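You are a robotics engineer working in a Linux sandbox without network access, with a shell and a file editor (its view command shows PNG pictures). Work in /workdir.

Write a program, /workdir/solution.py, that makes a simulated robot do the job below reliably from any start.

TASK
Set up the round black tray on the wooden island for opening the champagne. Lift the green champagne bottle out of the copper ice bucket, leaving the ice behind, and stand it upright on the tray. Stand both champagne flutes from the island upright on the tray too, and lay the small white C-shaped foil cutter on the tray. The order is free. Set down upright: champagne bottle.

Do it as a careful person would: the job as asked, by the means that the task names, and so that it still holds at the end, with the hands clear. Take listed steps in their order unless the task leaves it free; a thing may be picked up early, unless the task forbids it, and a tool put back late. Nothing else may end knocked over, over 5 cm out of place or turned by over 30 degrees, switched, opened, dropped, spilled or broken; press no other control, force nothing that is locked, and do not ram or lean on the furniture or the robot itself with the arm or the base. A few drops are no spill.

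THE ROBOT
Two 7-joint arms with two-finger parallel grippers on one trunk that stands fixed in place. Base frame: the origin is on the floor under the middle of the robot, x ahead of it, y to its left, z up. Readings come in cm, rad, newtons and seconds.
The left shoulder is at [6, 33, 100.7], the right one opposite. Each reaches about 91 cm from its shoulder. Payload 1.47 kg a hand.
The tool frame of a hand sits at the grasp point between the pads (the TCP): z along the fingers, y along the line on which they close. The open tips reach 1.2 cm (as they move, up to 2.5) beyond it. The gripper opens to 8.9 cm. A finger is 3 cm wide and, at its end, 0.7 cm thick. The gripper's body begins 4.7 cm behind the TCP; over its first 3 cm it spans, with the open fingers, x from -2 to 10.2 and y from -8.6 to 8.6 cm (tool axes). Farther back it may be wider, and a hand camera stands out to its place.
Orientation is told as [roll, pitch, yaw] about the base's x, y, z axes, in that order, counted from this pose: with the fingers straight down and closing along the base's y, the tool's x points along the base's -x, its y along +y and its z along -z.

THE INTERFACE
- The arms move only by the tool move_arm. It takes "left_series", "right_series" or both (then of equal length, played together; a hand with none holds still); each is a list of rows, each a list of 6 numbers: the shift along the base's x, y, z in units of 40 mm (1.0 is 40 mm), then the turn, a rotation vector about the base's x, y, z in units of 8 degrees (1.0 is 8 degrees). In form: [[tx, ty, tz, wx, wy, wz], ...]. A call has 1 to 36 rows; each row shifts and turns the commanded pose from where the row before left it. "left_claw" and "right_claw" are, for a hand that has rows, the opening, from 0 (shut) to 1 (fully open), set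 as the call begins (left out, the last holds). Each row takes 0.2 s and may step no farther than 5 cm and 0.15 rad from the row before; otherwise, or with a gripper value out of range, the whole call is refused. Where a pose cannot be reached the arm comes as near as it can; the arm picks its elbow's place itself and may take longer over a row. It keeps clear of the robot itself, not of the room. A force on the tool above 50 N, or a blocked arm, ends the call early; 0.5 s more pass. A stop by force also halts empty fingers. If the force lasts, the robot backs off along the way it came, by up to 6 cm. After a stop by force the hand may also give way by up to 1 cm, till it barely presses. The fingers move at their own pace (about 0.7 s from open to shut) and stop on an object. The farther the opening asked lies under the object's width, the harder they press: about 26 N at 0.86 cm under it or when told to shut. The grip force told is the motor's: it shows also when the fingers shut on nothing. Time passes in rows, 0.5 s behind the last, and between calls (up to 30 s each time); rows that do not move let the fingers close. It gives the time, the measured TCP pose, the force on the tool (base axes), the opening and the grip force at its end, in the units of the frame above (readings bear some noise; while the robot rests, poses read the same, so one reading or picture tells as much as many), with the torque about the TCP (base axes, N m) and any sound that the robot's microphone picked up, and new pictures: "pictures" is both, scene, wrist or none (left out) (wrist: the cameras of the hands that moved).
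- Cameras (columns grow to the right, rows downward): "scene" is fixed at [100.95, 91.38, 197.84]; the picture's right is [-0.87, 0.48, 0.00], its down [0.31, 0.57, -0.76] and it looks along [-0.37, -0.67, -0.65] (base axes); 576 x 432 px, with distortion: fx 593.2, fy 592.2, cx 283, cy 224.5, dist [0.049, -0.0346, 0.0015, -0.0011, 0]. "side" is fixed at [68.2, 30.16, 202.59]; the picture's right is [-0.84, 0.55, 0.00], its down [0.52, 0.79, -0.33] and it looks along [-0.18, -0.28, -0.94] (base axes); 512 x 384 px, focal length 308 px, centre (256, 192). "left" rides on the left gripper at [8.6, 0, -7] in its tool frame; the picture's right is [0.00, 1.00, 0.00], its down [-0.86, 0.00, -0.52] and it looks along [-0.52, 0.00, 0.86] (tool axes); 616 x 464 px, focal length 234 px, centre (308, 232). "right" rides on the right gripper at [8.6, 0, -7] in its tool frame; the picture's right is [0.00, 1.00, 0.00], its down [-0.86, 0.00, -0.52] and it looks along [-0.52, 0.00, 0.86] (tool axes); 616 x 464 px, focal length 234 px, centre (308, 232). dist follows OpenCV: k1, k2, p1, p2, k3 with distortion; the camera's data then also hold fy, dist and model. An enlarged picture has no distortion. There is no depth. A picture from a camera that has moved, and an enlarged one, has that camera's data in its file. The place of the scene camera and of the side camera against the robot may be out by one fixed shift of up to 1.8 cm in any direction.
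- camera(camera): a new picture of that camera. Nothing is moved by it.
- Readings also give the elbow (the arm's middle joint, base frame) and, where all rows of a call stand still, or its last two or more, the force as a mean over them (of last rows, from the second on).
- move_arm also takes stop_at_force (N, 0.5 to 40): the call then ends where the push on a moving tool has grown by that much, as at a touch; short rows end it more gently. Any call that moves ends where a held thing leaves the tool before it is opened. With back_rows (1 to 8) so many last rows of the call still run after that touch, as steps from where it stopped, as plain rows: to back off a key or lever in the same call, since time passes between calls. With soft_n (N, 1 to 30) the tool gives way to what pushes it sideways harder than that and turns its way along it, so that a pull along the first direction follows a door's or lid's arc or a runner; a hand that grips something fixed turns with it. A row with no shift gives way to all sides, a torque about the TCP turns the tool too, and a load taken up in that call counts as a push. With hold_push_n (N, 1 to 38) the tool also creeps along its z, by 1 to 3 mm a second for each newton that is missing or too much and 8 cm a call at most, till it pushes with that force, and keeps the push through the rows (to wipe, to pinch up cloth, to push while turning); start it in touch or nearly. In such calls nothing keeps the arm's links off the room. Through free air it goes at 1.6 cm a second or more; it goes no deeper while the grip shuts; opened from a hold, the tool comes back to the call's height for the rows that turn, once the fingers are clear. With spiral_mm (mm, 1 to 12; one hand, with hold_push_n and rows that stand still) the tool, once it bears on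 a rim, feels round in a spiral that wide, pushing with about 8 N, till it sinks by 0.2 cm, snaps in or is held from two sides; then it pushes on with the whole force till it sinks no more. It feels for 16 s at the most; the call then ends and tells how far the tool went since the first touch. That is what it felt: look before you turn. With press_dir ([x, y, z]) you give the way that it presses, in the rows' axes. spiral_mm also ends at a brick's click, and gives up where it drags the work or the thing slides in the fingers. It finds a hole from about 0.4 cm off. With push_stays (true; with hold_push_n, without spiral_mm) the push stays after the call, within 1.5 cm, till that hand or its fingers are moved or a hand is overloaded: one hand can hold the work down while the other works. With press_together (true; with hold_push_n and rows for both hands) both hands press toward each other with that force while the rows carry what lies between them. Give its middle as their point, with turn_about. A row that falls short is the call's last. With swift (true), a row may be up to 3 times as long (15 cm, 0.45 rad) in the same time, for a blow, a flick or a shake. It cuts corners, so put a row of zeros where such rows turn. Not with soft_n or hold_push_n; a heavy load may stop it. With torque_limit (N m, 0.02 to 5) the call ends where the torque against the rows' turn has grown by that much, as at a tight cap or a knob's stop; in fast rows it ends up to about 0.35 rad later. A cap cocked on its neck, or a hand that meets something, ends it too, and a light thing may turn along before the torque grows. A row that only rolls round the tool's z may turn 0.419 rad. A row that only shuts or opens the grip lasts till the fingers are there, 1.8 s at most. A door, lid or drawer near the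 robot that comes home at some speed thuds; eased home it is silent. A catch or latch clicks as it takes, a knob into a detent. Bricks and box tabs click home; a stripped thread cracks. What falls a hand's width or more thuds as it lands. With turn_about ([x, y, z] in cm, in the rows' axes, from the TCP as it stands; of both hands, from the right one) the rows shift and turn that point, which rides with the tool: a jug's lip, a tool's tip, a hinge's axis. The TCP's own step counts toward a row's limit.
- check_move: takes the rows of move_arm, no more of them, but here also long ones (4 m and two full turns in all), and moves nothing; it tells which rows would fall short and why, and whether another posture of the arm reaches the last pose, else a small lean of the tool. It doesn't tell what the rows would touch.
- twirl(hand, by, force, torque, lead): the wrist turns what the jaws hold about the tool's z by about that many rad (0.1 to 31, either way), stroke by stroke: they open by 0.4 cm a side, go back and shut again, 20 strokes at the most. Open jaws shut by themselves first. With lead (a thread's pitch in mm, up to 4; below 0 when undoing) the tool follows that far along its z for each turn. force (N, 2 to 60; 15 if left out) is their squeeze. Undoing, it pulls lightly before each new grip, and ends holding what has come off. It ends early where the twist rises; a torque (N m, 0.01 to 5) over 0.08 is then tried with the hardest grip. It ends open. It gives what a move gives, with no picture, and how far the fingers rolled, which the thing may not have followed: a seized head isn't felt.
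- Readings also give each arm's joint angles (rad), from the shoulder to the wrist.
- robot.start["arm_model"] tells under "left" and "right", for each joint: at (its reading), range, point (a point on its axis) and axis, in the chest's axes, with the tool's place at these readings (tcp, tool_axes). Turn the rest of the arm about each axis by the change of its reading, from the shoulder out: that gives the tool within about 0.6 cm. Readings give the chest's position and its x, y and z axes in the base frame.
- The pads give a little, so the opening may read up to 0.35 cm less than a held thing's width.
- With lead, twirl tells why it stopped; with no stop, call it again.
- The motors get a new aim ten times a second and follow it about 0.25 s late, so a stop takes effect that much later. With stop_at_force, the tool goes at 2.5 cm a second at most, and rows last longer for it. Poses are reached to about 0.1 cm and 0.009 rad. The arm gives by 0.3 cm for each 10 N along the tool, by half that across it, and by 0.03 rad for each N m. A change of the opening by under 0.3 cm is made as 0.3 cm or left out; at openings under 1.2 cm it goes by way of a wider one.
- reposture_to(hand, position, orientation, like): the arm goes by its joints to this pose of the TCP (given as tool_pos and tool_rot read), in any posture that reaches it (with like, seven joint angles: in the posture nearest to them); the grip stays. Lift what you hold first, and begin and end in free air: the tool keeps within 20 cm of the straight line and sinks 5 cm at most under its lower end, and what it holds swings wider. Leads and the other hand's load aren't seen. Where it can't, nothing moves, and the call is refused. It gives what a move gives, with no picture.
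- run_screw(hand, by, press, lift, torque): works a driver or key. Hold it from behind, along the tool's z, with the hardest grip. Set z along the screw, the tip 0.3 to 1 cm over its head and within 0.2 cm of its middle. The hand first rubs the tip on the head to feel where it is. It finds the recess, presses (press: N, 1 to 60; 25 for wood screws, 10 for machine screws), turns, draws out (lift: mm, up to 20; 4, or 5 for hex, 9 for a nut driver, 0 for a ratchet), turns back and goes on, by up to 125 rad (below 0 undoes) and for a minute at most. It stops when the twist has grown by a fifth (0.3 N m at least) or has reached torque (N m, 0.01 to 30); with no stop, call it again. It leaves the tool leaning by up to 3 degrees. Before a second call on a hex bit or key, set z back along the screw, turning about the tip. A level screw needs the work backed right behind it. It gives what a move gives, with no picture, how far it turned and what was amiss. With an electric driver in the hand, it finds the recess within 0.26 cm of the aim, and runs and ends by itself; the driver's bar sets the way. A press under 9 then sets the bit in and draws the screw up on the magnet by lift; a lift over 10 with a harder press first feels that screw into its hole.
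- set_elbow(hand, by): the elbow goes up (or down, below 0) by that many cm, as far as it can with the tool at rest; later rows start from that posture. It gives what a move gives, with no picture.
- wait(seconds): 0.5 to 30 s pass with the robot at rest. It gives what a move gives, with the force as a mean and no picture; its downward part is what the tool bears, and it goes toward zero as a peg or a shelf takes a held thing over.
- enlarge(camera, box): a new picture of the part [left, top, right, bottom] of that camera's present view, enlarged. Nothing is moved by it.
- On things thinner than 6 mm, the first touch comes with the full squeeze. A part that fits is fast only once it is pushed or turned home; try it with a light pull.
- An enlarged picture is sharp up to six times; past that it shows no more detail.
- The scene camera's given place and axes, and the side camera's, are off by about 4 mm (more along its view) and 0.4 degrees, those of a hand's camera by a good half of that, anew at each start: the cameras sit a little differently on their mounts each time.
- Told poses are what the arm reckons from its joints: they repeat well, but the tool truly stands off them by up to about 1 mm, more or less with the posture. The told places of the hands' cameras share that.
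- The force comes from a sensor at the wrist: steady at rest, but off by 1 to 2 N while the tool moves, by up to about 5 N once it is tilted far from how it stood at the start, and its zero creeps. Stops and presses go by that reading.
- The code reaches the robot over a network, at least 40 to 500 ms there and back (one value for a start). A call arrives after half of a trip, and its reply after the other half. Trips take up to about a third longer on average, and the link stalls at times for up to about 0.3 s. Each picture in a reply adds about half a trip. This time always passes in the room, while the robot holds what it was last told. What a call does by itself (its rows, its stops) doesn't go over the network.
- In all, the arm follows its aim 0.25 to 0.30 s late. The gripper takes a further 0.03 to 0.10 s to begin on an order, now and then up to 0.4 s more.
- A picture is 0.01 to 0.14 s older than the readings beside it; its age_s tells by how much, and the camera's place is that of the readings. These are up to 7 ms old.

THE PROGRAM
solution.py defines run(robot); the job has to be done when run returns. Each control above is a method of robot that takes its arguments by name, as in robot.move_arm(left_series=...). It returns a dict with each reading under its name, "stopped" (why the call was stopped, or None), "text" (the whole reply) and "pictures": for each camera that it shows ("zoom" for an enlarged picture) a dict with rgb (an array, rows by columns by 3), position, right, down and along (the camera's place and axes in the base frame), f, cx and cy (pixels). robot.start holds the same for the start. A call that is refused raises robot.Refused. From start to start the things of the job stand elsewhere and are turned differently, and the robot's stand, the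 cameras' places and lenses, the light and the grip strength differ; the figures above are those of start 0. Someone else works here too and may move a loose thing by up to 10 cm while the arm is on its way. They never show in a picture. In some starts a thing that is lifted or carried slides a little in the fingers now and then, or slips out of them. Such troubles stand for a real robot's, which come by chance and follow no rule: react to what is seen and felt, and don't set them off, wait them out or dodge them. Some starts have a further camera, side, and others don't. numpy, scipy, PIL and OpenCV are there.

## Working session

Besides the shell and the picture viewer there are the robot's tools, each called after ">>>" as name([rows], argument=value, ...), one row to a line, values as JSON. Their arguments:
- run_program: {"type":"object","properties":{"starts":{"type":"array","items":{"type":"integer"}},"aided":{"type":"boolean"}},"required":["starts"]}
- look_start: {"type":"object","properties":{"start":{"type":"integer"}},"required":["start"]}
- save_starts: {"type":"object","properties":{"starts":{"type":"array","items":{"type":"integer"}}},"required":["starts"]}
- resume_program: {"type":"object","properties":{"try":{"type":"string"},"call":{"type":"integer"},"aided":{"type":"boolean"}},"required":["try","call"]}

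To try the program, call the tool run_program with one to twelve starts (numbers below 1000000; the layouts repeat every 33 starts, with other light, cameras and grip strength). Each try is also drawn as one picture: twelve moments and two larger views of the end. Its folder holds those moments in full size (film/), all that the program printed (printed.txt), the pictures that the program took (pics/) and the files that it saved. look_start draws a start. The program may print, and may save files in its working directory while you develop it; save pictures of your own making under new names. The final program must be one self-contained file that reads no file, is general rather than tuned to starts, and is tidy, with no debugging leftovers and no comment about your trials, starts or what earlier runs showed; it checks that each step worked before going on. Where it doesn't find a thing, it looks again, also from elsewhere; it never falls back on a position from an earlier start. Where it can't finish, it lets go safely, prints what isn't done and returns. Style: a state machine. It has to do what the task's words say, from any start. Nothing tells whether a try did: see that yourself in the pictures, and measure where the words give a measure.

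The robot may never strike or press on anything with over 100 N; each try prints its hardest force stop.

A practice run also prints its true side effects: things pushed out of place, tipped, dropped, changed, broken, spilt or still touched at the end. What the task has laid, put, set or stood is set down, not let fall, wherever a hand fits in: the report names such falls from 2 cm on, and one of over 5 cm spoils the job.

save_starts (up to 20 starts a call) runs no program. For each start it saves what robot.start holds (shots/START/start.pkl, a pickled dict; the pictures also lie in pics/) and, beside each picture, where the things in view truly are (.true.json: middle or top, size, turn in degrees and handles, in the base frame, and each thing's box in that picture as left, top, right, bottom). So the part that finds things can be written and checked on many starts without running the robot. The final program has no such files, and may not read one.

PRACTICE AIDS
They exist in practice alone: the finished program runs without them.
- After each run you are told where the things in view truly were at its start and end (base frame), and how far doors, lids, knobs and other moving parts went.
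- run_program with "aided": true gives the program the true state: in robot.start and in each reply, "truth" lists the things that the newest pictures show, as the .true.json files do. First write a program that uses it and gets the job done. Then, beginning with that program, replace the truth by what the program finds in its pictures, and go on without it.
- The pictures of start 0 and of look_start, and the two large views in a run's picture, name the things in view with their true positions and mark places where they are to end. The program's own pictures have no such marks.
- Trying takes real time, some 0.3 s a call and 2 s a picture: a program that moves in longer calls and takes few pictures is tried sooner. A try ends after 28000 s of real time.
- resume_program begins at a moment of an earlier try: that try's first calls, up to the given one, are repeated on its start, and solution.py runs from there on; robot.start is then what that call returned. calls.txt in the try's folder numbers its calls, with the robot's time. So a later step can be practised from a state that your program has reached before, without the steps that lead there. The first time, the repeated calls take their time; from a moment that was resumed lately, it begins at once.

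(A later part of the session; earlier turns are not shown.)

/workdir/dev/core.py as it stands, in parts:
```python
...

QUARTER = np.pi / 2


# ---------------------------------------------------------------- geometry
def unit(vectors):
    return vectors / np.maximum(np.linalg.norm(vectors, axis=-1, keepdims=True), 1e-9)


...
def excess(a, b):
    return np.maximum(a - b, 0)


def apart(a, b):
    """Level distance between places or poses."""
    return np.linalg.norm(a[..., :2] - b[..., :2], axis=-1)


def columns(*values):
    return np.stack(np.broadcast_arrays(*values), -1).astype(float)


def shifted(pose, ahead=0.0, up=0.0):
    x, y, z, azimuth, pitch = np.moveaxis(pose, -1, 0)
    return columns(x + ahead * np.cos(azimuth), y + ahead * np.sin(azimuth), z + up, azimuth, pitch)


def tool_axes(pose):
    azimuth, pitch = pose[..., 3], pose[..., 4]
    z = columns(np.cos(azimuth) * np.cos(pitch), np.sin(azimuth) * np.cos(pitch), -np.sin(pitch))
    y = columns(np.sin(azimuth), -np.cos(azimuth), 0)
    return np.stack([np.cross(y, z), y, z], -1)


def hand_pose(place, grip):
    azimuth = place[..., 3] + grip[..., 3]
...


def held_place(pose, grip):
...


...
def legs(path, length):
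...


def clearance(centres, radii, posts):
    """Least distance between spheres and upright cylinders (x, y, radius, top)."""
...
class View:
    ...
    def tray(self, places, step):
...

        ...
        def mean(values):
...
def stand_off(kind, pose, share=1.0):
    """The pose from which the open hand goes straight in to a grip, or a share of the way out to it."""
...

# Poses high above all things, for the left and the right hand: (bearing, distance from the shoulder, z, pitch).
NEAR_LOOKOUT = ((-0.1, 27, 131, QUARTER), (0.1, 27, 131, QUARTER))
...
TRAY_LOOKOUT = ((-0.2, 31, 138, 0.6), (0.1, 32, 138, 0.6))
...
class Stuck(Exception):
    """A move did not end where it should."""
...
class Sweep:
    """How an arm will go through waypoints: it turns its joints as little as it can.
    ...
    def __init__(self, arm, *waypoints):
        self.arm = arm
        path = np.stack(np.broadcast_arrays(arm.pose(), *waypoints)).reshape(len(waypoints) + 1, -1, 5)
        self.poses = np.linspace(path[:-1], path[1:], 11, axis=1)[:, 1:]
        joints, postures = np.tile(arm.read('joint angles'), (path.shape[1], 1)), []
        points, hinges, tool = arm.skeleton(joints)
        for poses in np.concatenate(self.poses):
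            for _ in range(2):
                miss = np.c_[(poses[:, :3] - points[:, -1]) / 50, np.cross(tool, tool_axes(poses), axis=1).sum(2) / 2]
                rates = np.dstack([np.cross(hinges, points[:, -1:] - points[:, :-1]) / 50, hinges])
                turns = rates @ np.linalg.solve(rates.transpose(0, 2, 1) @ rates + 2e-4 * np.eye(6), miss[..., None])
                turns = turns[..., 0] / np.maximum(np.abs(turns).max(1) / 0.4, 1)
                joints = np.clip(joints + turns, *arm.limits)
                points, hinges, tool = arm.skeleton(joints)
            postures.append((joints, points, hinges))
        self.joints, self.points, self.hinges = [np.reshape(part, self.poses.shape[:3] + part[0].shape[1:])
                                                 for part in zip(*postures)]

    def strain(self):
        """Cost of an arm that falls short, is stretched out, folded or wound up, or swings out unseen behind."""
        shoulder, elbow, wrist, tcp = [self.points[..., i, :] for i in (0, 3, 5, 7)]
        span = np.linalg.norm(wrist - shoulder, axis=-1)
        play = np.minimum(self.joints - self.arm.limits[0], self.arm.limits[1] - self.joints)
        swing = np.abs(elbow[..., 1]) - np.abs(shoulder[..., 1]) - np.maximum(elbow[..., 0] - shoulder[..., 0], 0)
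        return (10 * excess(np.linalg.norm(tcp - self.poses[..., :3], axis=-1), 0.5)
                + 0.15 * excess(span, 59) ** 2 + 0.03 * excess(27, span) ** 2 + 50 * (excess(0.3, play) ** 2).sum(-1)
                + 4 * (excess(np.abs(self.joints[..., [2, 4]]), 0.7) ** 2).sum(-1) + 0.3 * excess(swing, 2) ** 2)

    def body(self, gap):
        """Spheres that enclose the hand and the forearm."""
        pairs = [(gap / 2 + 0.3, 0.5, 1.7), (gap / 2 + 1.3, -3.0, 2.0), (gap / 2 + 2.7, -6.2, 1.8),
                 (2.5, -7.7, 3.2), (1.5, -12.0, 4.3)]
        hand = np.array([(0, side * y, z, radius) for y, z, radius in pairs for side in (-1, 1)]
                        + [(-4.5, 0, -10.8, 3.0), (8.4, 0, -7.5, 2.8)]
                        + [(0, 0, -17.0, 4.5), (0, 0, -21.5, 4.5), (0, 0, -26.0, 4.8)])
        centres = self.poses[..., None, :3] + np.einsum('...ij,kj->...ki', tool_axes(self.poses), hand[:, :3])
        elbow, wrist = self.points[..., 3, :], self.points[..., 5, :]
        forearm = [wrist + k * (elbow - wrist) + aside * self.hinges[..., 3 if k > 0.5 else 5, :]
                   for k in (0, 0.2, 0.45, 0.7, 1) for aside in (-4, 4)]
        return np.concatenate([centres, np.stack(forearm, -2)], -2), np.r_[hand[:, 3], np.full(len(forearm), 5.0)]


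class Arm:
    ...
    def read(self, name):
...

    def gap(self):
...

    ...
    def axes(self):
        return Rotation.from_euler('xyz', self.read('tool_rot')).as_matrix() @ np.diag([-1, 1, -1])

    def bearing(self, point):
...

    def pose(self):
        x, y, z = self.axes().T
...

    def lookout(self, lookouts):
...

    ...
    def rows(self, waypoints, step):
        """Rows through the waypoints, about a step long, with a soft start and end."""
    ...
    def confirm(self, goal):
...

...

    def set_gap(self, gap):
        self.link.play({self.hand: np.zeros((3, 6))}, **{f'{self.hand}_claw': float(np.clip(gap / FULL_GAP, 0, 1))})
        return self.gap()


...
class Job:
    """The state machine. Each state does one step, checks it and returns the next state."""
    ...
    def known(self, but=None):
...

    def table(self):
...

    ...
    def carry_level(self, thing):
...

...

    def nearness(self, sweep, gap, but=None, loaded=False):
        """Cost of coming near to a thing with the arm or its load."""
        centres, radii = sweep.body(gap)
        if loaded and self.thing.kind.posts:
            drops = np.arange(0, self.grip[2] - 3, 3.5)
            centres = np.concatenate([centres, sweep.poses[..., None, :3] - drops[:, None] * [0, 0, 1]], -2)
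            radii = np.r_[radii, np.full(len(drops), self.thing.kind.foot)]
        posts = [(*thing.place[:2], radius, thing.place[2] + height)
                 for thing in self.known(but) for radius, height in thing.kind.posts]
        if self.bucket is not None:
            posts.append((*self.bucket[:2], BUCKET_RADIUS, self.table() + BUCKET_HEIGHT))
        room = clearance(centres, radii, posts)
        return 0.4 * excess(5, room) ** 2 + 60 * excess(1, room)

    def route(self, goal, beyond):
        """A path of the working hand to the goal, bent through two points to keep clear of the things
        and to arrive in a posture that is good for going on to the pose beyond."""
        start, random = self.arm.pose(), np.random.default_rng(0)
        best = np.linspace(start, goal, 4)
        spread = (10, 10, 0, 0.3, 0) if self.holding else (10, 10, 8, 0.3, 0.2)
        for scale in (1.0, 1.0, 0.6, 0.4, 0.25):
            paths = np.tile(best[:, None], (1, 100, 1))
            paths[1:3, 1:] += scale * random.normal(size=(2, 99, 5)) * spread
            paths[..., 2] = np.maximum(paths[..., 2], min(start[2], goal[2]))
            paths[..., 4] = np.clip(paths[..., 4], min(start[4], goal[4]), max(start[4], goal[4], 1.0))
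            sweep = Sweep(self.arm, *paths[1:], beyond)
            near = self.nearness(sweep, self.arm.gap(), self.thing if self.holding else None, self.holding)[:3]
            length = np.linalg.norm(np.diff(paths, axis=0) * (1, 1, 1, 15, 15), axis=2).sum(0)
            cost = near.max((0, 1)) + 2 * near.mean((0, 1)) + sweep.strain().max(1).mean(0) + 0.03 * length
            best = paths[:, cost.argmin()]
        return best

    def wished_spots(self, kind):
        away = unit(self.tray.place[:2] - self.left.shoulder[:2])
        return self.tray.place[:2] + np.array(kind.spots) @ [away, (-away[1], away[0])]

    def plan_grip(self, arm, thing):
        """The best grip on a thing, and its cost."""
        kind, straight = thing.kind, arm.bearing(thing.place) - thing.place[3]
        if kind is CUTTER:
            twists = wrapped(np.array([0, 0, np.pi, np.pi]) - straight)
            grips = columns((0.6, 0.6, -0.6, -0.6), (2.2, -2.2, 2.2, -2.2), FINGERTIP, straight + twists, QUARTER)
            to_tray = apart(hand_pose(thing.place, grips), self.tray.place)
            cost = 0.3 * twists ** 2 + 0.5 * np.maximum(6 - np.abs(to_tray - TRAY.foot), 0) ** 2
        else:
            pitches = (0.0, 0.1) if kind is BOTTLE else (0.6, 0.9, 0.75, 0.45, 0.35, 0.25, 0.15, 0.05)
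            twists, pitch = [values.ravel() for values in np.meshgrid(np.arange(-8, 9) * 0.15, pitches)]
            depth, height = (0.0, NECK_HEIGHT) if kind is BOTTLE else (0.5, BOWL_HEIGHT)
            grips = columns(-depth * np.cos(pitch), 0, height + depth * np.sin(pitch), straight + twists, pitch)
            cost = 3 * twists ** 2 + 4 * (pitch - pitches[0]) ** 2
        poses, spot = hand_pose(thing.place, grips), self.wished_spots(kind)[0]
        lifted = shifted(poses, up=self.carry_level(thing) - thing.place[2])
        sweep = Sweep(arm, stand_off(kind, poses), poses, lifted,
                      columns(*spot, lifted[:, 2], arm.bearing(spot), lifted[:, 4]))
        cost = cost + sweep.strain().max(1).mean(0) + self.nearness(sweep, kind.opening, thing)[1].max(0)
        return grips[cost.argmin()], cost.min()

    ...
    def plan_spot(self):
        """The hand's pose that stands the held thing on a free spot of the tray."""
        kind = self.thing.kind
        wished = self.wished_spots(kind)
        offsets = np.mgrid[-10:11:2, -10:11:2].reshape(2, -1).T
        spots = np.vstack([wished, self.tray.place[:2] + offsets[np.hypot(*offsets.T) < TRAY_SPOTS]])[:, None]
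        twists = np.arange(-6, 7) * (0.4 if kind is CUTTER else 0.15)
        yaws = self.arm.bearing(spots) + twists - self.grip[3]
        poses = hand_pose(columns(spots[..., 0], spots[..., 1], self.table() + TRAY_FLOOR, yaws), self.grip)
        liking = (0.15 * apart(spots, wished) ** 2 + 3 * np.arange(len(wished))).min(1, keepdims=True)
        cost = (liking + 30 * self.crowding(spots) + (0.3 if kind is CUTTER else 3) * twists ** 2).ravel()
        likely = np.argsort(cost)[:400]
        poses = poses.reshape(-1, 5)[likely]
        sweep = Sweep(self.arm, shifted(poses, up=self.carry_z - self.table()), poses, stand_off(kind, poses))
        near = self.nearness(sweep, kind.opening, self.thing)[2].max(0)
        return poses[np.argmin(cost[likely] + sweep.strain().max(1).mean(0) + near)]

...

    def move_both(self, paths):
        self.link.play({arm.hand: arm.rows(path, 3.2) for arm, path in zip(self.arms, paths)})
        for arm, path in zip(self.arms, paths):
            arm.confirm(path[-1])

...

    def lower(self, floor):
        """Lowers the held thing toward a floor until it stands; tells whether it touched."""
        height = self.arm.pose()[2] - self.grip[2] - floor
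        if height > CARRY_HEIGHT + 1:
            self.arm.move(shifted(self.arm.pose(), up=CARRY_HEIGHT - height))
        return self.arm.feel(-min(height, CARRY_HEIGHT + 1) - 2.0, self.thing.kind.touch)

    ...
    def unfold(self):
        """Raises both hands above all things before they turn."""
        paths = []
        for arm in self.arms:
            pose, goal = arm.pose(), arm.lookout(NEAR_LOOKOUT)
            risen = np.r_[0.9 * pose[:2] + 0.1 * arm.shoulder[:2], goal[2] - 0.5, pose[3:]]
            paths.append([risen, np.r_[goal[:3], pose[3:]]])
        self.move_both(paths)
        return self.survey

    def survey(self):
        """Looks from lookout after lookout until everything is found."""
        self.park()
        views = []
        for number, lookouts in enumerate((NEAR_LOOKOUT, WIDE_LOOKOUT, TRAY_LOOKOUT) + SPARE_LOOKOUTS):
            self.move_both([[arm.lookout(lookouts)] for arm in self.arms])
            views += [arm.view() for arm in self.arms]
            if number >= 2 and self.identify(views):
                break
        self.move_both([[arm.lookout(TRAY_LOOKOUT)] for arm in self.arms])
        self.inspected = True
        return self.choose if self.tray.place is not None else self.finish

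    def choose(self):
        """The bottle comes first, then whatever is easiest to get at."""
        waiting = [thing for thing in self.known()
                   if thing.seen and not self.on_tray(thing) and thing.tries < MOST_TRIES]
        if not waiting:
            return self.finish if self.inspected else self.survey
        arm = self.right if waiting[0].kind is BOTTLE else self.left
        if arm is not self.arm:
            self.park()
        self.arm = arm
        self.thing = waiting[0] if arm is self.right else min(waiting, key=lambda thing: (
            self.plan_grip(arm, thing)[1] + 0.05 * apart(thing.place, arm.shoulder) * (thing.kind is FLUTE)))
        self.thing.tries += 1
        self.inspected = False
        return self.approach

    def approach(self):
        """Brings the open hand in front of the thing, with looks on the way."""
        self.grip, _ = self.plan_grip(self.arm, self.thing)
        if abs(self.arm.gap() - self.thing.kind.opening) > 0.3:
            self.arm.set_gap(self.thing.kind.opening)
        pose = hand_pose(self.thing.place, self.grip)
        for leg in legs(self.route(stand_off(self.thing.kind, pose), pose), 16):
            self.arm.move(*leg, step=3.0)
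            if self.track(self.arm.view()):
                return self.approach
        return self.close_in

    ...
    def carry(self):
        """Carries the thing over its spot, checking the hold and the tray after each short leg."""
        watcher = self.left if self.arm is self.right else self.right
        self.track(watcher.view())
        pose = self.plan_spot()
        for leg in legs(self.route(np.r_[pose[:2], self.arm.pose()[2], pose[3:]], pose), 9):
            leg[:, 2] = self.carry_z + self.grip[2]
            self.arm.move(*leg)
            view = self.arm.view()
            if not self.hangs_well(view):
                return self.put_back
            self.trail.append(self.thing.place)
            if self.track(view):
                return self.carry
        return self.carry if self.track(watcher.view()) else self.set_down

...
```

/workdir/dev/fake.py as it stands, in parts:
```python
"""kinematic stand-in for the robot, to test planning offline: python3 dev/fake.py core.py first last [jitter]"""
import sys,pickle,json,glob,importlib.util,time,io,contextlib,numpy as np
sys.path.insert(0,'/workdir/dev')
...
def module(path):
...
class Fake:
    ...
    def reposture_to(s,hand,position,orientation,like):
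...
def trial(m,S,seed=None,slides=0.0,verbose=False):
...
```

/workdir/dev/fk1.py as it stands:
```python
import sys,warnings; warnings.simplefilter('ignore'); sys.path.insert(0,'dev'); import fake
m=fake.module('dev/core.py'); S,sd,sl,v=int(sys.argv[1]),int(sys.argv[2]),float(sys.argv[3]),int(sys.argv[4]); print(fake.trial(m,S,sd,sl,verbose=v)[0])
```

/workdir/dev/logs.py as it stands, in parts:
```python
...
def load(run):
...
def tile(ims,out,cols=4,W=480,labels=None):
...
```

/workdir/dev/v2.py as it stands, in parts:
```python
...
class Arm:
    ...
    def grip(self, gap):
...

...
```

```bash
cd /workdir && python3 - <<'E'
s=open('dev/core.py').read()
def swap(a,b,new):
    global s
    i=s.index(a); j=s.index(b,i); s=s[:i]+new+s[j:]
def rep(a,b):
    global s
    assert s.count(a)==1,(s.count(a),a); s=s.replace(a,b)
swap("    def strain(self):","    def body(self, gap)",'''    def strain(self):
        """Cost of each path for an arm that falls short, is stretched out, folded or wound up,
        swings its elbow out behind, where the cameras have not looked, or turns its joints far."""
        shoulder, elbow, wrist, tcp = [self.points[..., i, :] for i in (0, 3, 5, 7)]
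        span = np.linalg.norm(wrist - shoulder, axis=-1)
        play = np.minimum(self.joints - self.arm.limits[0], self.arm.limits[1] - self.joints)
        swing = np.abs(elbow[..., 1]) - np.abs(shoulder[..., 1]) - excess(elbow[..., 0], shoulder[..., 0])
        cost = (10 * excess(np.linalg.norm(tcp - self.poses[..., :3], axis=-1), 0.5)
                + 0.15 * excess(span, 59) ** 2 + 0.03 * excess(27, span) ** 2 + 50 * (excess(0.3, play) ** 2).sum(-1)
                + 4 * (excess(np.abs(self.joints[..., [2, 4]]), 0.7) ** 2).sum(-1) + 0.3 * excess(swing, 2) ** 2)
        travel = np.linalg.norm(np.diff(np.concatenate(self.joints), axis=0), axis=-1).sum(0)
        return cost.max(1).mean(0) + TRAVEL * travel

''')
rep("QUARTER = np.pi / 2\n","QUARTER = np.pi / 2\nTRAVEL = 0.6\n")
s=s.replace("sweep.strain().max(1).mean(0)","sweep.strain()")
swap("    def route(self","    def wished_spots(",'''    def route(self, goal, *beyond):
        """A path of the working hand to the goal, bent through two points to keep clear of the things
        and to arrive in a posture that is good for the work at the poses beyond."""
        start, random = self.arm.pose(), np.random.default_rng(0)
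        best = np.linspace(start, goal, 4)
        spread = (10, 10, 0, 0.3, 0) if self.holding else (10, 10, 8, 0.3, 0.2)
        for scale in (1.0, 1.0, 0.6, 0.4, 0.25):
            paths = np.tile(best[:, None], (1, 100, 1))
            paths[1:3, 1:] += scale * random.normal(size=(2, 99, 5)) * spread
            paths[..., 2] = np.maximum(paths[..., 2], min(start[2], goal[2]))
            paths[..., 4] = np.clip(paths[..., 4], min(start[4], goal[4]), max(start[4], goal[4], 1.0))
            sweep = Sweep(self.arm, *paths[1:], *beyond)
            near = self.nearness(sweep, np.s_[:3], self.arm.gap(), self.thing if self.holding else None, self.holding)
            length = np.linalg.norm(np.diff(paths, axis=0) * (1, 1, 1, 15, 15), axis=2).sum(0)
            cost = near + sweep.strain() + 0.03 * length
            if beyond:
                cost += self.nearness(sweep, np.s_[3:], self.thing.kind.opening, self.thing)
            best = paths[:, cost.argmin()]
        return best

''')
rep('''    def nearness(self, sweep, gap, but=None, loaded=False):
        """Cost of coming near to a thing with the arm or its load."""''','''    def nearness(self, sweep, part, gap, but=None, loaded=False):
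        """Cost of each path for coming near to a thing, with the arm or its load, in a part of its legs."""''')
rep('''        room = clearance(centres, radii, posts)
        return 0.4 * excess(5, room) ** 2 + 60 * excess(1, room)''','''        room = clearance(centres[part], radii, posts)
        cost = 0.4 * excess(5, room) ** 2 + 60 * excess(1, room)
        return cost.max((0, 1)) + cost.mean((0, 1))''')
rep("self.nearness(sweep, kind.opening, thing)[1].max(0)","self.nearness(sweep, np.s_[1:2], kind.opening, thing)")
rep("self.nearness(sweep, kind.opening, self.thing)[2].max(0)","self.nearness(sweep, np.s_[2:], kind.opening, self.thing)")
rep("        for leg in legs(self.route(stand_off(self.thing.kind, pose), pose), 16):","        lifted = shifted(pose, up=self.carry_level(self.thing) - self.thing.place[2])\n        for leg in legs(self.route(stand_off(self.thing.kind, pose), pose, lifted), 16):")
rep("        for leg in legs(self.route(np.r_[pose[:2], self.arm.pose()[2], pose[3:]], pose), 9):","        above = np.r_[pose[:2], self.arm.pose()[2], pose[3:]]\n        for leg in legs(self.route(above, pose, stand_off(self.thing.kind, pose)), 9):")
swap("    def move_both(self","    def lower(self",'''    def fly(self, paths):
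        """Moves hands high above the things, where it does no harm if they fall short."""
        stopped = self.link.play({arm.hand: arm.rows(path, 3.2) for arm, path in paths.items()})
        if stopped:
            raise Stuck(stopped)

    def park(self):
        """Takes the working hand to its lookout and unwinds the arm there."""
        goal = self.arm.lookout(TRAY_LOOKOUT)
        self.fly({self.arm: self.route(goal)[1:]})
        if self.arm.wound(0.5) and self.arm.pose()[2] > goal[2] - 3:
            self.arm.unwind(goal)

''')
rep('''    def set_gap(self, gap):''','''    def wound(self, angle):
        return np.abs(self.read('joint angles')[[2, 4]]).max() > angle

    def unwind(self, pose):
        orientation = Rotation.from_matrix(tool_axes(pose) @ DOWNWARD).as_euler('xyz')
        self.link.now = self.link.robot.reposture_to(
            hand=self.hand, position=pose[:3].tolist(), orientation=orientation.tolist(), like=PLAIN_POSTURE)
        self.confirm(pose)

    def set_gap(self, gap):''')
rep("@ np.diag([-1, 1, -1])","@ DOWNWARD")
rep("# Poses high above all things","DOWNWARD = np.diag([-1, 1, -1])\nPLAIN_POSTURE = [0.0, -0.9, 0.0, 2.0, 0.0, 1.1, 0.0]\n\n# Poses high above all things")
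rep('''        paths = []
        for arm in self.arms:''','''        paths = {}
        for arm in self.arms:''')
rep("            paths.append([risen, np.r_[goal[:3], pose[3:]]])\n        self.move_both(paths)","            paths[arm] = [risen, np.r_[goal[:3], pose[3:]]]\n        self.fly(paths)")
rep('''        self.park()
        views = []''','''        if self.thing:
            self.park()
        views = []''')
rep("self.move_both([[arm.lookout(lookouts)] for arm in self.arms])","self.fly({arm: [arm.lookout(lookouts)] for arm in self.arms})")
rep("self.move_both([[arm.lookout(TRAY_LOOKOUT)] for arm in self.arms])","self.fly({arm: [arm.lookout(TRAY_LOOKOUT)] for arm in self.arms})")
rep("        if arm is not self.arm:\n","        if arm is not self.arm or arm.wound(1.4):\n")
open('dev/core.py','w').write(s)
E
sed -i 's/^import sys,pickle,json/import warnings; warnings.simplefilter("ignore")\nimport sys,pickle,json/' dev/fake.py
export OMP_NUM_THREADS=1 OPENBLAS_NUM_THREADS=1; time python3 dev/fake.py dev/core.py '[0]' 0
```

```text
 0 miss  0.0 carryl J3  0.7 approl J5  0.5 survel lim 0.9 room  3.2 approl load 3.8 shelf  5.2 surver span 61.6 rows 544 rep 0 [] 
 1 miss  0.0 approl J3  0.7 approl J5  0.4 set_dl lim 0.8 room  3.2 approl load 4.2 shelf 11.0 surver span 60.3 rows 579 rep 0 [] 
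 2 miss  0.0 approl J3  0.4 releal J5  0.3 approl lim 0.9 room  3.2 approl load 4.2 shelf 11.7 surver span 60.3 rows 544 rep 0 [] 
 3 miss  0.0 approl J3  0.7 closel J5  1.2 carryl lim 0.9 room  1.4 releal load 2.1 shelf 10.5 surver span 60.5 rows 593 rep 0 [] 
 4 miss  0.0 approl J3  0.5 survel J5  0.7 set_dl lim 0.9 room  3.2 approl load 4.2 shelf 10.9 surver span 60.7 rows 521 rep 0 [] 
 5 miss  0.0 carryl J3  0.8 approl J5  0.6 survel lim 0.9 room  3.2 approl load 4.2 shelf 16.5 surver span 61.4 rows 550 rep 0 [] 
 6 miss  0.0 approl J3  0.6 releal J5  0.7 closel lim 0.9 room  2.7 approl load 4.2 shelf 11.8 surver span 60.3 rows 567 rep 0 [] 
 7 miss  0.0 approl J3  0.8 approl J5  0.5 choosr lim 0.9 room  3.2 approl load 4.2 shelf 13.1 surver span 59.8 rows 543 rep 0 [] 
 8 miss  0.0 approl J3  0.4 carryl J5  1.1 set_dl lim 0.9 room  0.2 releal load 1.9 shelf 10.5 surver span 62.2 rows 572 rep 0 [] 
 9 miss  0.0 approl J3  0.6 approl J5  0.5 closel lim 0.9 room  2.9 approl load 3.5 shelf 16.6 surver span 61.1 rows 547 rep 0 [] 
10 miss  0.0 approl J3  0.5 survel J5  0.6 appror lim 0.9 room  2.7 approl load 4.2 shelf 12.9 surver span 62.0 rows 539 rep 0 [] 
11 miss  0.0 approl J3  1.0 set_dl J5  1.6 closer lim 0.5 room  1.0 releal load 3.4 shelf 28.1 surver span 63.4 rows 639 rep 0 [] 
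12 miss  0.0 carryl J3  1.1 approl J5  0.8 carryl lim 0.9 room  1.2 releal load 1.4 shelf 15.9 surver span 64.3 rows 615 rep 0 [] 
13 miss  0.0 survel J3  0.6 survel J5  0.7 approl lim 0.9 room  2.8 approl load 3.8 shelf  5.5 surver span 61.7 rows 581 rep 0 [] 
14 miss  0.0 approl J3  0.8 carryl J5  0.4 set_dl lim 0.9 room  3.2 approl load 4.2 shelf 21.6 surver span 63.0 rows 548 rep 0 [] 
15 miss  0.0 closer J3  1.0 relear J5  1.1 closer lim 0.6 room  2.9 approl load 4.2 shelf 21.1 appror span 58.6 rows 610 rep 0 [] 
16 miss  0.0 approl J3  0.9 approl J5  0.7 closel lim 0.6 room  3.2 approl load 3.5 shelf 10.9 surver span 60.8 rows 613 rep 0 [] 
17 miss  0.0 survel J3  0.7 survel J5  0.4 closel lim 0.9 room  1.8 relear load 4.2 shelf  7.2 closer span 58.5 rows 557 rep 0 [] 
18 miss  0.0 carryl J3  0.5 releal J5  0.5 choosr lim 0.9 room  3.2 approl load 4.2 shelf 13.2 carryr span 60.9 rows 539 rep 0 [] 
19 miss  0.0 approl J3  0.6 approl J5  0.4 set_dl lim 0.9 room  3.2 approl load 4.2 shelf 15.5 surver span 61.0 rows 534 rep 0 [] 
20 miss  0.4 carryl J3  1.5 carryl J5  2.4 closel lim 0.5 room  0.0 carryl load 3.0 shelf 15.3 surver span 64.9 rows 598 rep 0 [] 
21 miss  0.0 approl J3  0.8 approl J5  0.6 survel lim 0.9 room  3.2 approl load 3.5 shelf  8.5 surver span 62.3 rows 563 rep 1 [] 
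22 miss  0.0 releal J3  0.6 survel J5  0.5 approl lim 0.9 room  2.7 relear load 4.2 shelf  3.9 surver span 59.4 rows 576 rep 0 [] 
23 miss  0.0 carryl J3  0.9 relear J5  1.3 closer lim 0.8 room  2.7 approl load 4.2 shelf 19.6 surver span 58.6 rows 544 rep 0 [] 
24 miss  0.0 approl J3  0.6 survel J5  0.6 closel lim 0.9 room  2.7 approl load 4.2 shelf 11.8 surver span 60.4 rows 549 rep 0 [] 
25 miss  0.0 releal J3  0.5 carryr J5  0.6 set_dl lim 0.9 room  2.8 approl load 4.2 shelf 12.4 surver span 60.4 rows 542 rep 0 [] 
26 miss  0.0 carryr J3  0.5 surver J5  0.6 appror lim 0.9 room  2.7 approl load 4.2 shelf  7.7 surver span 59.9 rows 545 rep 0 [] 
27 miss  0.0 approl J3  0.5 survel J5  0.5 approl lim 0.9 room  2.4 relear load 4.2 shelf  5.6 surver span 60.9 rows 571 rep 0 [] 
28 miss  0.0 approl J3  0.9 approl J5  0.7 survel lim 0.9 room  2.9 approl load 4.2 shelf 15.0 surver span 62.4 rows 609 rep 1 [] 
29 miss  0.0 approl J3  0.5 releal J5  0.6 survel lim 0.9 room  3.0 approl load 4.2 shelf 12.7 surver span 59.9 rows 590 rep 1 [] 
30 miss  0.0 approl J3  1.5 relear J5  0.9 choosr lim 0.9 room  3.2 approl load 3.5 shelf  6.3 surver span 61.7 rows 559 rep 1 [] 
31 miss  0.0 carryl J3  0.4 releal J5  0.2 carryr lim 0.9 room  3.2 approl load 3.5 shelf 15.5 surver span 64.4 rows 536 rep 0 [] 
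32 miss  0.0 approl J3  0.6 releal J5  0.5 closel lim 0.9 room  2.4 relear load 4.2 shelf  5.6 surver span 58.5 rows 575 rep 0 [] 
        miss J3 J5 lim room load shelf span troubles rep
median [ 0.02  0.64  0.57  0.9   2.87  4.2  11.84 60.88  0.    0.  ]
min [ 0.02  0.42  0.23  0.47  0.03  1.43  3.9  58.46  0.    0.  ]
max [ 0.44  1.54  2.4   0.94  3.23  4.2  28.08 64.88  0.    1.  ]
with troubles 0 of 33 repostures 4.0
real	1m50.721s
user	3m15.218s
sys	0m7.777s
```

```bash
cd /workdir && cat > dev/fk2.py <<'E'
import sys,warnings; warnings.simplefilter('ignore'); sys.path.insert(0,'dev'); import fake, numpy as np
def run(a):
    S,sd,sl=a; out=[]
    m=fake.module('dev/core.py')
    f=m.Job.plan_spot; g=m.Job.approach
    def ps(s):
        o=f(s); p=m.held_place(o,s.grip)[:2]; away=m.unit(s.tray.place[:2]-s.left.shoulder[:2]); d=p-s.tray.place[:2]
        out.append(f'   {s.thing.kind.name[:6]} from {s.thing.place[:2].round()} pitch {s.grip[4]:.2f} twist {s.arm.pose()[3]-s.arm.bearing(s.arm.pose()):.2f} q35 {s.arm.read("joint angles")[[2,4,5]]} -> ({d@away:.0f},{d@[-away[1],away[0]]:.0f}) twist {o[3]-s.arm.bearing(o):.2f}'); return o
    m.Job.plan_spot=ps
    l=fake.trial(m,S,sd,sl)[0]; return l+'\n'+'\n'.join(out)
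from multiprocessing import Pool
with Pool(2) as P: print('\n'.join(P.map(run,[(S,int(sys.argv[2]),float(sys.argv[3])) for S in eval(sys.argv[1])])))
E
export OMP_NUM_THREADS=1 OPENBLAS_NUM_THREADS=1; python3 dev/fk2.py '[3,8,11,12,20,28]' 0 0
```

```text
 3 miss  0.0 approl J3  0.7 closel J5  1.2 carryl lim 0.9 room  1.4 releal load 2.1 shelf 10.5 surver span 60.5 rows 593 rep 0 [] 
   bottle from [ 57. -44.] pitch 0.10 twist 0.00 q35 [-0.39 -0.8   0.11] -> (4,-7) twist 0.00
   flute from [59. 21.] pitch 0.60 twist -0.15 q35 [-0.04  0.41  0.28] -> (-2,10) twist -0.15
   foil c from [61. 31.] pitch 1.57 twist -1.43 q35 [-0.18  0.07  1.15] -> (-10,-3) twist 2.01
   flute from [76. 26.] pitch 0.45 twist 0.15 q35 [-0.48 -0.57  0.07] -> (-3,1) twist 0.60
 8 miss  0.0 approl J3  0.4 carryl J5  1.1 set_dl lim 0.9 room  0.2 releal load 1.9 shelf 10.5 surver span 62.2 rows 572 rep 0 [] 
   bottle from [ 62. -39.] pitch 0.10 twist -0.00 q35 [0.02 0.02 0.01] -> (-0,-9) twist 0.00
   foil c from [53. 25.] pitch 1.57 twist -0.04 q35 [ 0.07 -0.    1.05] -> (-10,-3) twist -1.59
   flute from [61. 41.] pitch 0.60 twist -0.15 q35 [0.19 0.6  0.32] -> (-3,10) twist -0.15
   flute from [84. 28.] pitch 0.45 twist -0.00 q35 [ 0.09 -0.14  0.12] -> (-3,1) twist 0.45
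11 miss  0.0 approl J3  1.0 set_dl J5  1.6 closer lim 0.5 room  1.0 releal load 3.4 shelf 28.1 surver span 63.4 rows 639 rep 0 [] 
   bottle from [ 37. -59.] pitch 0.00 twist -0.60 q35 [ 0.16 -1.34  0.85] -> (2,-10) twist -0.75
   flute from [70. 15.] pitch 0.75 twist -0.00 q35 [ 0.29 -0.06  0.51] -> (-3,10) twist 0.00
   flute from [32. 17.] pitch 0.75 twist 0.61 q35 [0.44 0.08 1.04] -> (-9,2) twist 0.30
   foil c from [34.  2.] pitch 1.57 twist -0.97 q35 [0.4  0.04 1.03] -> (-8,-7) twist 2.42
12 miss  0.0 carryl J3  1.1 approl J5  0.8 carryl lim 0.9 room  1.2 releal load 1.4 shelf 15.9 surver span 64.3 rows 615 rep 0 [] 
   bottle from [ 57. -44.] pitch 0.10 twist 0.00 q35 [-0.08 -0.18  0.04] -> (2,-10) twist 0.00
   foil c from [47.  9.] pitch 1.57 twist 1.77 q35 [ 0.7  -0.12  1.07] -> (-10,-3) twist -1.18
   flute from [67. 34.] pitch 0.75 twist -0.45 q35 [0.81 0.67 0.74] -> (-3,10) twist -0.15
   flute from [95. 25.] pitch 0.15 twist -0.15 q35 [ 0.53 -0.14  0.05] -> (-2,-1) twist 0.15
20 miss  0.4 carryl J3  1.5 carryl J5  2.4 closel lim 0.5 room  0.0 carryl load 3.0 shelf 15.3 surver span 64.9 rows 598 rep 0 [] 
   bottle from [ 62. -44.] pitch 0.10 twist 0.00 q35 [-0.02 -0.03  0.01] -> (3,-9) twist -0.00
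   foil c from [57. 35.] pitch 1.57 twist 1.82 q35 [ 0.67 -0.08  1.06] -> (-10,-3) twist 1.20
   flute from [81. 35.] pitch 0.25 twist -0.15 q35 [ 0.59 -0.48 -0.23] -> (6,6) twist 0.15
   flute from [65. 20.] pitch 0.05 twist -0.30 q35 [-0.07  2.31  0.5 ] -> (-2,10) twist -0.75
28 miss  0.0 approl J3  0.9 approl J5  0.7 survel lim 0.9 room  2.9 approl load 4.2 shelf 15.0 surver span 62.4 rows 609 rep 1 [] 
   bottle from [ 52. -44.] pitch 0.10 twist 0.00 q35 [-0.1  -0.26  0.09] -> (2,-10) twist -0.00
   flute from [47. 25.] pitch 0.60 twist 0.45 q35 [ 0.2  -0.56  0.63] -> (8,5) twist -0.15
   foil c from [66. 18.] pitch 1.57 twist 1.01 q35 [ 0.34 -0.21  1.31] -> (-10,-3) twist -1.18
   flute from [73. 34.] pitch 0.60 twist -0.15 q35 [0.54 0.32 0.28] -> (-2,10) twist -0.15
```

```bash
cd /workdir && python3 - <<'E'
s=open('dev/core.py').read()
def swap(a,b,new):
    global s
    i=s.index(a); j=s.index(b,i); s=s[:i]+new+s[j:]
def rep(a,b):
    global s
    assert s.count(a)==1,(s.count(a),a); s=s.replace(a,b)
swap("    def wished_spots(","    def plan_grip(",'''    def wished_spot(self, thing):
        """The first of the thing's spots on the tray that no other thing has taken."""
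        away = unit(self.tray.place[:2] - self.left.shoulder[:2])
        spots = self.tray.place[:2] + np.array(thing.kind.spots) @ [away, (-away[1], away[0])]
        return next((spot for spot in spots if all(apart(spot, other.place) > 8 for other in self.known(thing))),
                    spots[-1])

''')
swap("        poses, spot = hand_pose(thing.place, grips)","        return grips[cost.argmin()]",'''        poses, spot = hand_pose(thing.place, grips), self.wished_spot(thing)
        lifted = shifted(poses, up=self.carry_level(thing) - thing.place[2])
        over_spot = columns(*spot, lifted[:, 2], arm.bearing(spot), lifted[:, 4])
        sweep = Sweep(arm, stand_off(kind, poses), poses, lifted, over_spot, stand_off(kind, over_spot, -0.1))
        cost = cost + sweep.strain() + self.nearness(sweep, np.s_[1:2], kind.opening, thing)
''')
rep("stand_off(kind, over_spot, -0.1))","\n                      shifted(over_spot, up=self.table() - self.carry_level(thing)))")
rep("        wished = self.wished_spots(kind)\n","        wished = self.wished_spot(self.thing)\n")
rep("        liking = (0.15 * apart(spots, wished) ** 2 + 3 * np.arange(len(wished))).min(1, keepdims=True)\n        cost = (liking + 30","        cost = (0.8 * apart(spots, wished) + 30")
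open('dev/core.py','w').write(s)
E
export OMP_NUM_THREADS=1 OPENBLAS_NUM_THREADS=1; time python3 dev/fake.py dev/core.py '[0]' 0 q;  python3 dev/fk2.py '[3,8,11,12,20,31]' 0 0
```

```text
 1 miss  2.5 relear J3  0.9 relear J5  3.1 set_dr lim 0.0 room  3.2 approl load 4.2 shelf  9.0 choosr span 60.6 rows 582 rep 0 [] 
20 miss  0.0 carryl J3  1.4 carryl J5  0.8 closel lim 0.9 room -0.0 carryl load 3.5 shelf 15.3 surver span 64.5 rows 572 rep 0 [] 
25 miss  2.5 relear J3  0.9 relear J5  3.1 set_dr lim 0.0 room  2.7 approl load 4.2 shelf  9.1 choosr span 60.7 rows 548 rep 0 [] 
        miss J3 J5 lim room load shelf span troubles rep
median [ 0.02  0.73  0.57  0.92  3.02  4.2  12.12 60.97  0.    0.  ]
min [ 0.02  0.35  0.27  0.   -0.05  2.35  3.9  58.46  0.    0.  ]
max [ 2.47  1.55  3.05  0.94  3.23  4.2  28.08 64.59  0.    1.  ]
with troubles 0 of 33 repostures 2.0
 3 miss  0.0 approl J3  0.7 closer J5  0.8 appror lim 0.9 room  2.9 approl load 4.2 shelf 10.5 surver span 61.5 rows 552 rep 0 [] 
   bottle from [ 57. -44.] pitch 0.10 twist -0.15 q35 [ 0.06 -0.67  0.11] -> (3,-9) twist 0.00
   flute from [59. 21.] pitch 0.60 twist -0.15 q35 [-0.04  0.41  0.28] -> (7,4) twist -0.30
   foil c from [61. 31.] pitch 1.57 twist -1.43 q35 [-0.    0.    1.15] -> (-10,-3) twist 0.77
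   flute from [76. 26.] pitch 0.75 twist 0.00 q35 [-0.25  0.11  0.54] -> (-2,10) twist -0.15
 8 miss  0.0 carryl J3  0.7 releal J5  0.7 closel lim 0.9 room  3.2 set_dl load 2.4 shelf 10.5 surver span 62.2 rows 581 rep 1 [] 
   bottle from [ 62. -39.] pitch 0.10 twist -0.00 q35 [0.02 0.02 0.01] -> (-0,-9) twist 0.00
   foil c from [53. 25.] pitch 1.57 twist -0.04 q35 [ 0.07 -0.    1.05] -> (-10,-3) twist -1.59
   flute from [61. 41.] pitch 0.60 twist -0.15 q35 [0.19 0.6  0.32] -> (5,4) twist -0.30
   flute from [84. 28.] pitch 0.60 twist -0.00 q35 [ 0.07 -0.07  0.39] -> (-3,10) twist -0.45
11 miss  0.0 carryl J3  0.9 choosr J5  1.6 closer lim 0.8 room  2.7 approl load 2.3 shelf 28.1 surver span 58.6 rows 611 rep 0 [] 
   bottle from [ 37. -59.] pitch 0.00 twist -0.60 q35 [ 0.16 -1.34  0.85] -> (2,-10) twist -0.75
   flute from [70. 15.] pitch 0.75 twist -0.00 q35 [ 0.29 -0.06  0.51] -> (5,6) twist 0.00
   flute from [32. 17.] pitch 0.90 twist 0.91 q35 [ 0.47 -0.11  1.29] -> (-4,8) twist -0.15
   foil c from [34.  2.] pitch 1.57 twist -0.97 q35 [0.4  0.04 1.03] -> (-10,-3) twist 2.01
12 miss  0.0 carryl J3  0.4 releal J5  0.5 closel lim 0.9 room  3.2 approl load 4.2 shelf 15.9 surver span 64.6 rows 570 rep 0 [] 
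   bottle from [ 57. -44.] pitch 0.10 twist 0.00 q35 [-0.08 -0.18  0.04] -> (2,-10) twist 0.00
   foil c from [47.  9.] pitch 1.57 twist -1.38 q35 [ 0.1  -0.01  1.07] -> (-10,-3) twist 0.37
   flute from [67. 34.] pitch 0.45 twist -0.00 q35 [-0.35 -0.35 -0.03] -> (9,5) twist -0.15
   flute from [95. 25.] pitch 0.25 twist 0.00 q35 [-0.03  0.05  0.18] -> (-3,10) twist 0.00
20 miss  0.0 carryl J3  1.4 carryl J5  0.8 closel lim 0.9 room -0.0 carryl load 3.5 shelf 15.3 surver span 64.5 rows 572 rep 0 [] 
   bottle from [ 62. -44.] pitch 0.10 twist 0.00 q35 [-0.02 -0.03  0.01] -> (3,-9) twist -0.00
   foil c from [57. 35.] pitch 1.57 twist 1.82 q35 [ 0.67 -0.08  1.06] -> (-10,-3) twist 1.20
   flute from [81. 35.] pitch 0.25 twist -0.15 q35 [ 0.59 -0.48 -0.23] -> (3,6) twist 0.15
   flute from [65. 20.] pitch 0.60 twist -0.30 q35 [-0.23  0.68  0.4 ] -> (-7,8) twist -0.15
31 miss  0.0 carryl J3  0.3 approl J5  1.2 closel lim 0.9 room  3.2 approl load 2.9 shelf 15.5 surver span 64.4 rows 529 rep 0 [] 
   bottle from [ 62. -44.] pitch 0.10 twist -0.00 q35 [0.01 0.01 0.01] -> (2,-10) twist 0.00
   foil c from [57. 19.] pitch 1.57 twist -0.80 q35 [ 0.05 -0.01  1.08] -> (-10,-3) twist -1.20
   flute from [72. 23.] pitch 0.45 twist -0.15 q35 [0.06 0.89 0.1 ] -> (6,6) twist -0.15
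   flute from [86. 34.] pitch 0.45 twist 0.00 q35 [-0.29  0.44  0.2 ] -> (-3,10) twist -0.15
real	1m48.019s
user	3m9.525s
sys	0m7.886s
```

```bash
cd /workdir && cat > dev/fk3.py <<'E'
import sys,warnings; warnings.simplefilter('ignore'); sys.path.insert(0,'dev'); import fake,numpy as np
m=fake.module('dev/core.py'); S,sd,sl=int(sys.argv[1]),int(sys.argv[2]),float(sys.argv[3]); l,v,job=fake.trial(m,S,sd,sl); print(l)
rb=job.link.robot; h=sys.argv[4]; tags=sys.argv[5].split(','); n=int(sys.argv[6]); a,b=eval(sys.argv[7]) if len(sys.argv)>7 else (0,999)
for r in [r for r in rb.rec if r[1][0]==h and r[0] in tags][::n][a:b]:
    P,Q,ax,pt=rb.K[r[1]].fk(r[10]); J=np.vstack([np.cross(ax,P-pt).T/50,ax.T]); print(r[0][:5],r[11].round(),r[10],'sv %.3f room %.1f'%(np.linalg.svd(J)[1][-1],r[6]))
E
python3 dev/fk3.py 1 0 0 r approach,lift,carry,set_down 2
```

```text
 1 miss  2.5 relear J3  0.9 relear J5  3.1 set_dr lim 0.0 room  3.2 approl load 4.2 shelf  9.0 choosr span 60.6 rows 582 rep 0 [] 
appro [ 38. -30. 138.] [-0.06 -0.91  0.05  2.03  0.14  1.04 -0.11] sv 0.316 room 16.1
appro [ 41. -32. 135.] [-0.08 -0.96  0.04  2.22  0.15  0.79 -0.12] sv 0.338 room 12.9
appro [ 43. -34. 133.] [-0.1  -0.98  0.04  2.39  0.16  0.54 -0.13] sv 0.356 room 10.0
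appro [ 44. -34. 132.] [-0.1  -0.97  0.04  2.45  0.16  0.43 -0.13] sv 0.360 room 8.9
appro [ 46. -36. 129.] [-0.11 -0.92  0.04  2.58  0.18  0.14 -0.15] sv 0.309 room 6.7
appro [ 49. -38. 127.] [-0.09 -0.81  0.03  2.67  0.18 -0.17 -0.15] sv 0.231 room 5.1
lift [ 57. -39. 124.] [-0.01 -0.43 -0.06  2.53  0.14 -0.44 -0.14] sv 0.143 room 6.9
lift [ 57. -39. 125.] [-0.02 -0.44 -0.05  2.52  0.15 -0.41 -0.15] sv 0.143 room 7.7
lift [ 57. -39. 125.] [-0.03 -0.45 -0.04  2.5   0.15 -0.39 -0.15] sv 0.143 room 8.5
lift [ 57. -39. 126.] [-0.03 -0.45 -0.03  2.48  0.16 -0.37 -0.15] sv 0.144 room 9.2
lift [ 57. -39. 128.] [-0.06 -0.47 -0.    2.43  0.17 -0.29 -0.16] sv 0.147 room 11.6
lift [ 57. -39. 131.] [-0.1  -0.48  0.02  2.35  0.18 -0.2  -0.16] sv 0.155 room 14.5
lift [ 57. -39. 134.] [-0.13 -0.49  0.04  2.27  0.18 -0.12 -0.15] sv 0.165 room 17.4
lift [ 57. -39. 137.] [-0.16 -0.48  0.06  2.19  0.17 -0.04 -0.14] sv 0.177 room 19.8
lift [ 57. -39. 140.] [-0.18 -0.47  0.07  2.11  0.16  0.03 -0.13] sv 0.187 room 21.9
carry [ 57. -38. 140.] [-0.19 -0.46  0.08  2.09  0.16  0.04 -0.12] sv 0.186 room 22.2
carry [ 59. -36. 140.] [-0.21 -0.42  0.15  2.06  0.15  0.03 -0.09] sv 0.173 room 21.7
carry [ 60. -33. 140.] [-0.23 -0.38  0.21  2.02  0.13  0.03 -0.05] sv 0.158 room 21.3
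carry [ 61. -31. 140.] [-0.23 -0.37  0.23  2.    0.13  0.02 -0.05] sv 0.153 room 21.2
carry [ 62. -28. 140.] [-0.21 -0.33  0.27  1.97  0.13  0.02 -0.04] sv 0.140 room 20.9
carry [ 63. -25. 140.] [-0.2  -0.29  0.3   1.93  0.12  0.01 -0.04] sv 0.126 room 20.7
carry [ 63. -24. 140.] [-0.19 -0.27  0.32  1.91  0.12  0.01 -0.03] sv 0.120 room 20.6
carry [ 64. -21. 140.] [-0.19 -0.22  0.36  1.86  0.1   0.01 -0.02] sv 0.104 room 20.5
carry [ 65. -18. 140.] [-0.18 -0.16  0.4   1.81  0.08  0.01 -0.02] sv 0.088 room 20.5
carry [ 65. -17. 140.] [-0.17 -0.14  0.42  1.79  0.08  0.01 -0.02] sv 0.083 room 20.5
carry [ 66. -13. 140.] [-0.15 -0.08  0.45  1.73  0.06  0.01 -0.02] sv 0.071 room 20.6
carry [ 67. -10. 140.] [-0.13 -0.02  0.48  1.67  0.03  0.02 -0.02] sv 0.065 room 20.8
set_d [ 67. -10. 139.] [-0.12 -0.01  0.49  1.68  0.03  0.   -0.02] sv 0.059 room 20.2
set_d [ 67. -10. 136.] [-0.11 -0.02  0.49  1.78  0.1  -0.09 -0.09] sv 0.032 room 17.2
set_d [ 67. -10. 132.] [ 0.3   0.01  0.22  1.77  0.95 -0.19 -0.92] sv 0.009 room 17.9
set_d [ 67. -10. 129.] [ 0.88  0.08 -0.45  1.49  2.66 -0.13 -2.62] sv 0.032 room 16.6
set_d [ 67. -10. 125.] [ 1.05  0.06 -0.68  1.61  2.98 -0.02 -2.94] sv 0.054 room 13.9
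set_d [ 67. -10. 121.] [ 1.09  0.05 -0.73  1.73  3.05  0.09 -3.04] sv 0.083 room 11.6
set_d [ 67. -10. 119.] [ 1.15  0.05 -0.79  1.78  3.05  0.15 -3.05] sv 0.096 room 10.5
set_d [ 67. -10. 118.] [ 1.15  0.05 -0.79  1.8   3.05  0.17 -3.04] sv 0.103 room 9.9
set_d [ 67. -10. 117.] [ 1.16  0.06 -0.81  1.85  3.05  0.22 -3.04] sv 0.116 room 8.9
set_d [ 67. -10. 115.] [ 1.18  0.07 -0.82  1.89  3.05  0.26 -3.02] sv 0.129 room 8.1
set_d [ 67. -10. 114.] [ 1.19  0.07 -0.83  1.91  3.05  0.29 -3.01] sv 0.136 room 7.7
```

```bash
cd /workdir && python3 - <<'E'
s=open('dev/core.py').read()
def swap(a,b,new):
    global s
    i=s.index(a); j=s.index(b,i); s=s[:i]+new+s[j:]
def rep(a,b):
    global s
    assert s.count(a)==1,(s.count(a),a); s=s.replace(a,b)
rep("                turns = rates @ np.linalg.solve(rates.transpose(0, 2, 1) @ rates + 2e-4 * np.eye(6), miss[..., None])\n",
"                gram = rates.transpose(0, 2, 1) @ rates + 2e-4 * np.eye(6)\n                turns = rates @ np.linalg.solve(gram, miss[..., None])\n")
rep("postures.append((joints, points, hinges))","postures.append((joints, points, hinges, np.sqrt(np.linalg.eigvalsh(gram)[:, 0])))")
swap("        self.joints, self.points, self.hinges = [","    def strain(",'''        self.joints, self.points, self.hinges, self.agility = [
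            np.reshape(part, self.poses.shape[:3] + part[0].shape[1:]) for part in zip(*postures)]

''')
rep("+ 0.3 * excess(swing, 2) ** 2)","+ 0.3 * excess(swing, 2) ** 2\n                + 8000 * excess(0.07, self.agility) ** 2)")
open('dev/core.py','w').write(s)
E
export OMP_NUM_THREADS=1 OPENBLAS_NUM_THREADS=1; time python3 dev/fake.py dev/core.py '[0,1,2]' 0.1 q;  python3 dev/fk3.py 20 0 0 l carry 3 '15,45'
```

```text
28 miss 20.1 approl J3  0.7 put_bl J5  0.7 put_bl lim 0.7 room -2.8 approl load 4.2 shelf 15.0 surver span 64.9 rows 730 rep 0 ['carry', 'release', 'approach'] UNDONE
29 miss  0.0 carryl J3  0.4 releal J5  0.5 survel lim 0.9 room  0.7 carryl load 4.2 shelf 12.7 surver span 62.3 rows 676 rep 0 [] 
31 miss  0.0 carryl J3  3.0 survel J5  1.2 closel lim 0.1 room  3.2 approl load 3.1 shelf 15.5 surver span 64.4 rows 657 rep 1 [] 
21 miss  0.0 approl J3  0.7 approl J5  0.8 carryl lim 0.9 room  0.6 carryl load 3.3 shelf  8.5 surver span 64.2 rows 682 rep 0 [] 
22 miss  0.0 carryl J3  0.6 survel J5  0.8 set_dl lim 0.9 room  2.9 set_dl load 0.4 shelf  3.9 surver span 60.3 rows 563 rep 0 [] 
32 miss  0.0 approl J3  1.6 carryr J5  0.4 carryl lim 0.9 room  1.0 set_dl load 4.2 shelf  6.7 surver span 58.8 rows 772 rep 0 [] 
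 0 miss  0.0 releal J3  0.5 survel J5  0.8 closel lim 0.9 room  3.2 approl load-0.6 shelf  5.2 surver span 60.5 rows 671 rep 0 [] 
 3 miss  0.0 approl J3  0.9 closel J5  0.8 appror lim 0.9 room -0.1 put_bl load 4.2 shelf 10.5 surver span 61.5 rows 686 rep 0 [] 
 8 miss  0.0 set_dr J3  1.7 carryr J5  0.7 survel lim 0.9 room -0.0 carryl load 2.0 shelf 10.5 surver span 62.3 rows 818 rep 1 [] 
17 miss  0.0 surver J3  1.5 relear J5  0.6 closel lim 0.7 room -0.7 carryl load 4.2 shelf  6.6 closer span 59.4 rows 591 rep 0 [] 
23 miss  0.0 closer J3  1.0 choosr J5  1.6 closer lim 0.7 room  1.1 set_dl load 4.2 shelf 19.6 surver span 58.6 rows 581 rep 0 [] 
32 miss  0.0 approl J3  1.6 carryr J5  0.4 approl lim 0.6 room -0.7 carryl load 4.2 shelf  6.7 surver span 64.5 rows 717 rep 0 [] 
        miss J3 J5 lim room load shelf span troubles rep
median [ 0.02  1.48  0.69  0.92  3.13  4.19 11.6  60.97  0.    0.  ]
min [ 0.02  0.32  0.26  0.08 -2.8  -0.58  3.9  58.37  0.    0.  ]
max [20.14  2.97  1.6   0.94  3.23  4.2  28.08 64.88  5.    1.  ]
with troubles 1 of 99 repostures 6.0
20 miss  0.0 survel J3  0.9 carryl J5  0.8 approl lim 0.9 room  3.2 approl load 2.9 shelf 15.3 surver span 64.5 rows 562 rep 0 [] 
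carry [ 72.  10. 117.] [ 0.02  0.28  0.21  1.92 -0.49 -0.51  0.34] sv 0.133 room 16.1
carry [ 74.   8. 117.] [ 0.04  0.35  0.22  1.83 -0.49 -0.48  0.34] sv 0.132 room 14.5
carry [ 76.   5. 117.] [ 0.06  0.48  0.26  1.64 -0.52 -0.4   0.33] sv 0.130 room 11.0
carry [ 78.   3. 117.] [ 0.07  0.56  0.3   1.53 -0.54 -0.36  0.33] sv 0.129 room 9.4
carry [ 81.  -1. 117.] [ 0.07  0.74  0.42  1.27 -0.61 -0.23  0.29] sv 0.124 room 6.3
carry [ 81.  34. 117.] [-0.18  0.38  0.21  1.43 -0.5   0.41  0.5 ] sv 0.225 room 26.9
carry [ 81.  29. 117.] [-0.19  0.4   0.3   1.42 -0.43  0.39  0.37] sv 0.230 room 22.5
carry [ 81.  27. 117.] [-0.2   0.41  0.35  1.41 -0.41  0.39  0.31] sv 0.229 room 20.4
carry [ 81.  22. 117.] [-0.21  0.45  0.45  1.38 -0.35  0.39  0.19] sv 0.218 room 16.2
carry [ 81.  19. 117.] [-0.21  0.46  0.5   1.39 -0.33  0.39  0.14] sv 0.215 room 14.0
carry [ 79.  14. 117.] [-0.21  0.45  0.57  1.41 -0.3   0.38  0.07] sv 0.211 room 9.5
carry [ 79.  12. 117.] [-0.2   0.45  0.6   1.42 -0.29  0.38  0.04] sv 0.209 room 7.5
carry [ 77.   7. 117.] [-0.18  0.46  0.66  1.42 -0.28  0.38 -0.01] sv 0.204 room 4.4
real	6m54.533s
user	13m2.490s
sys	0m29.227s
```

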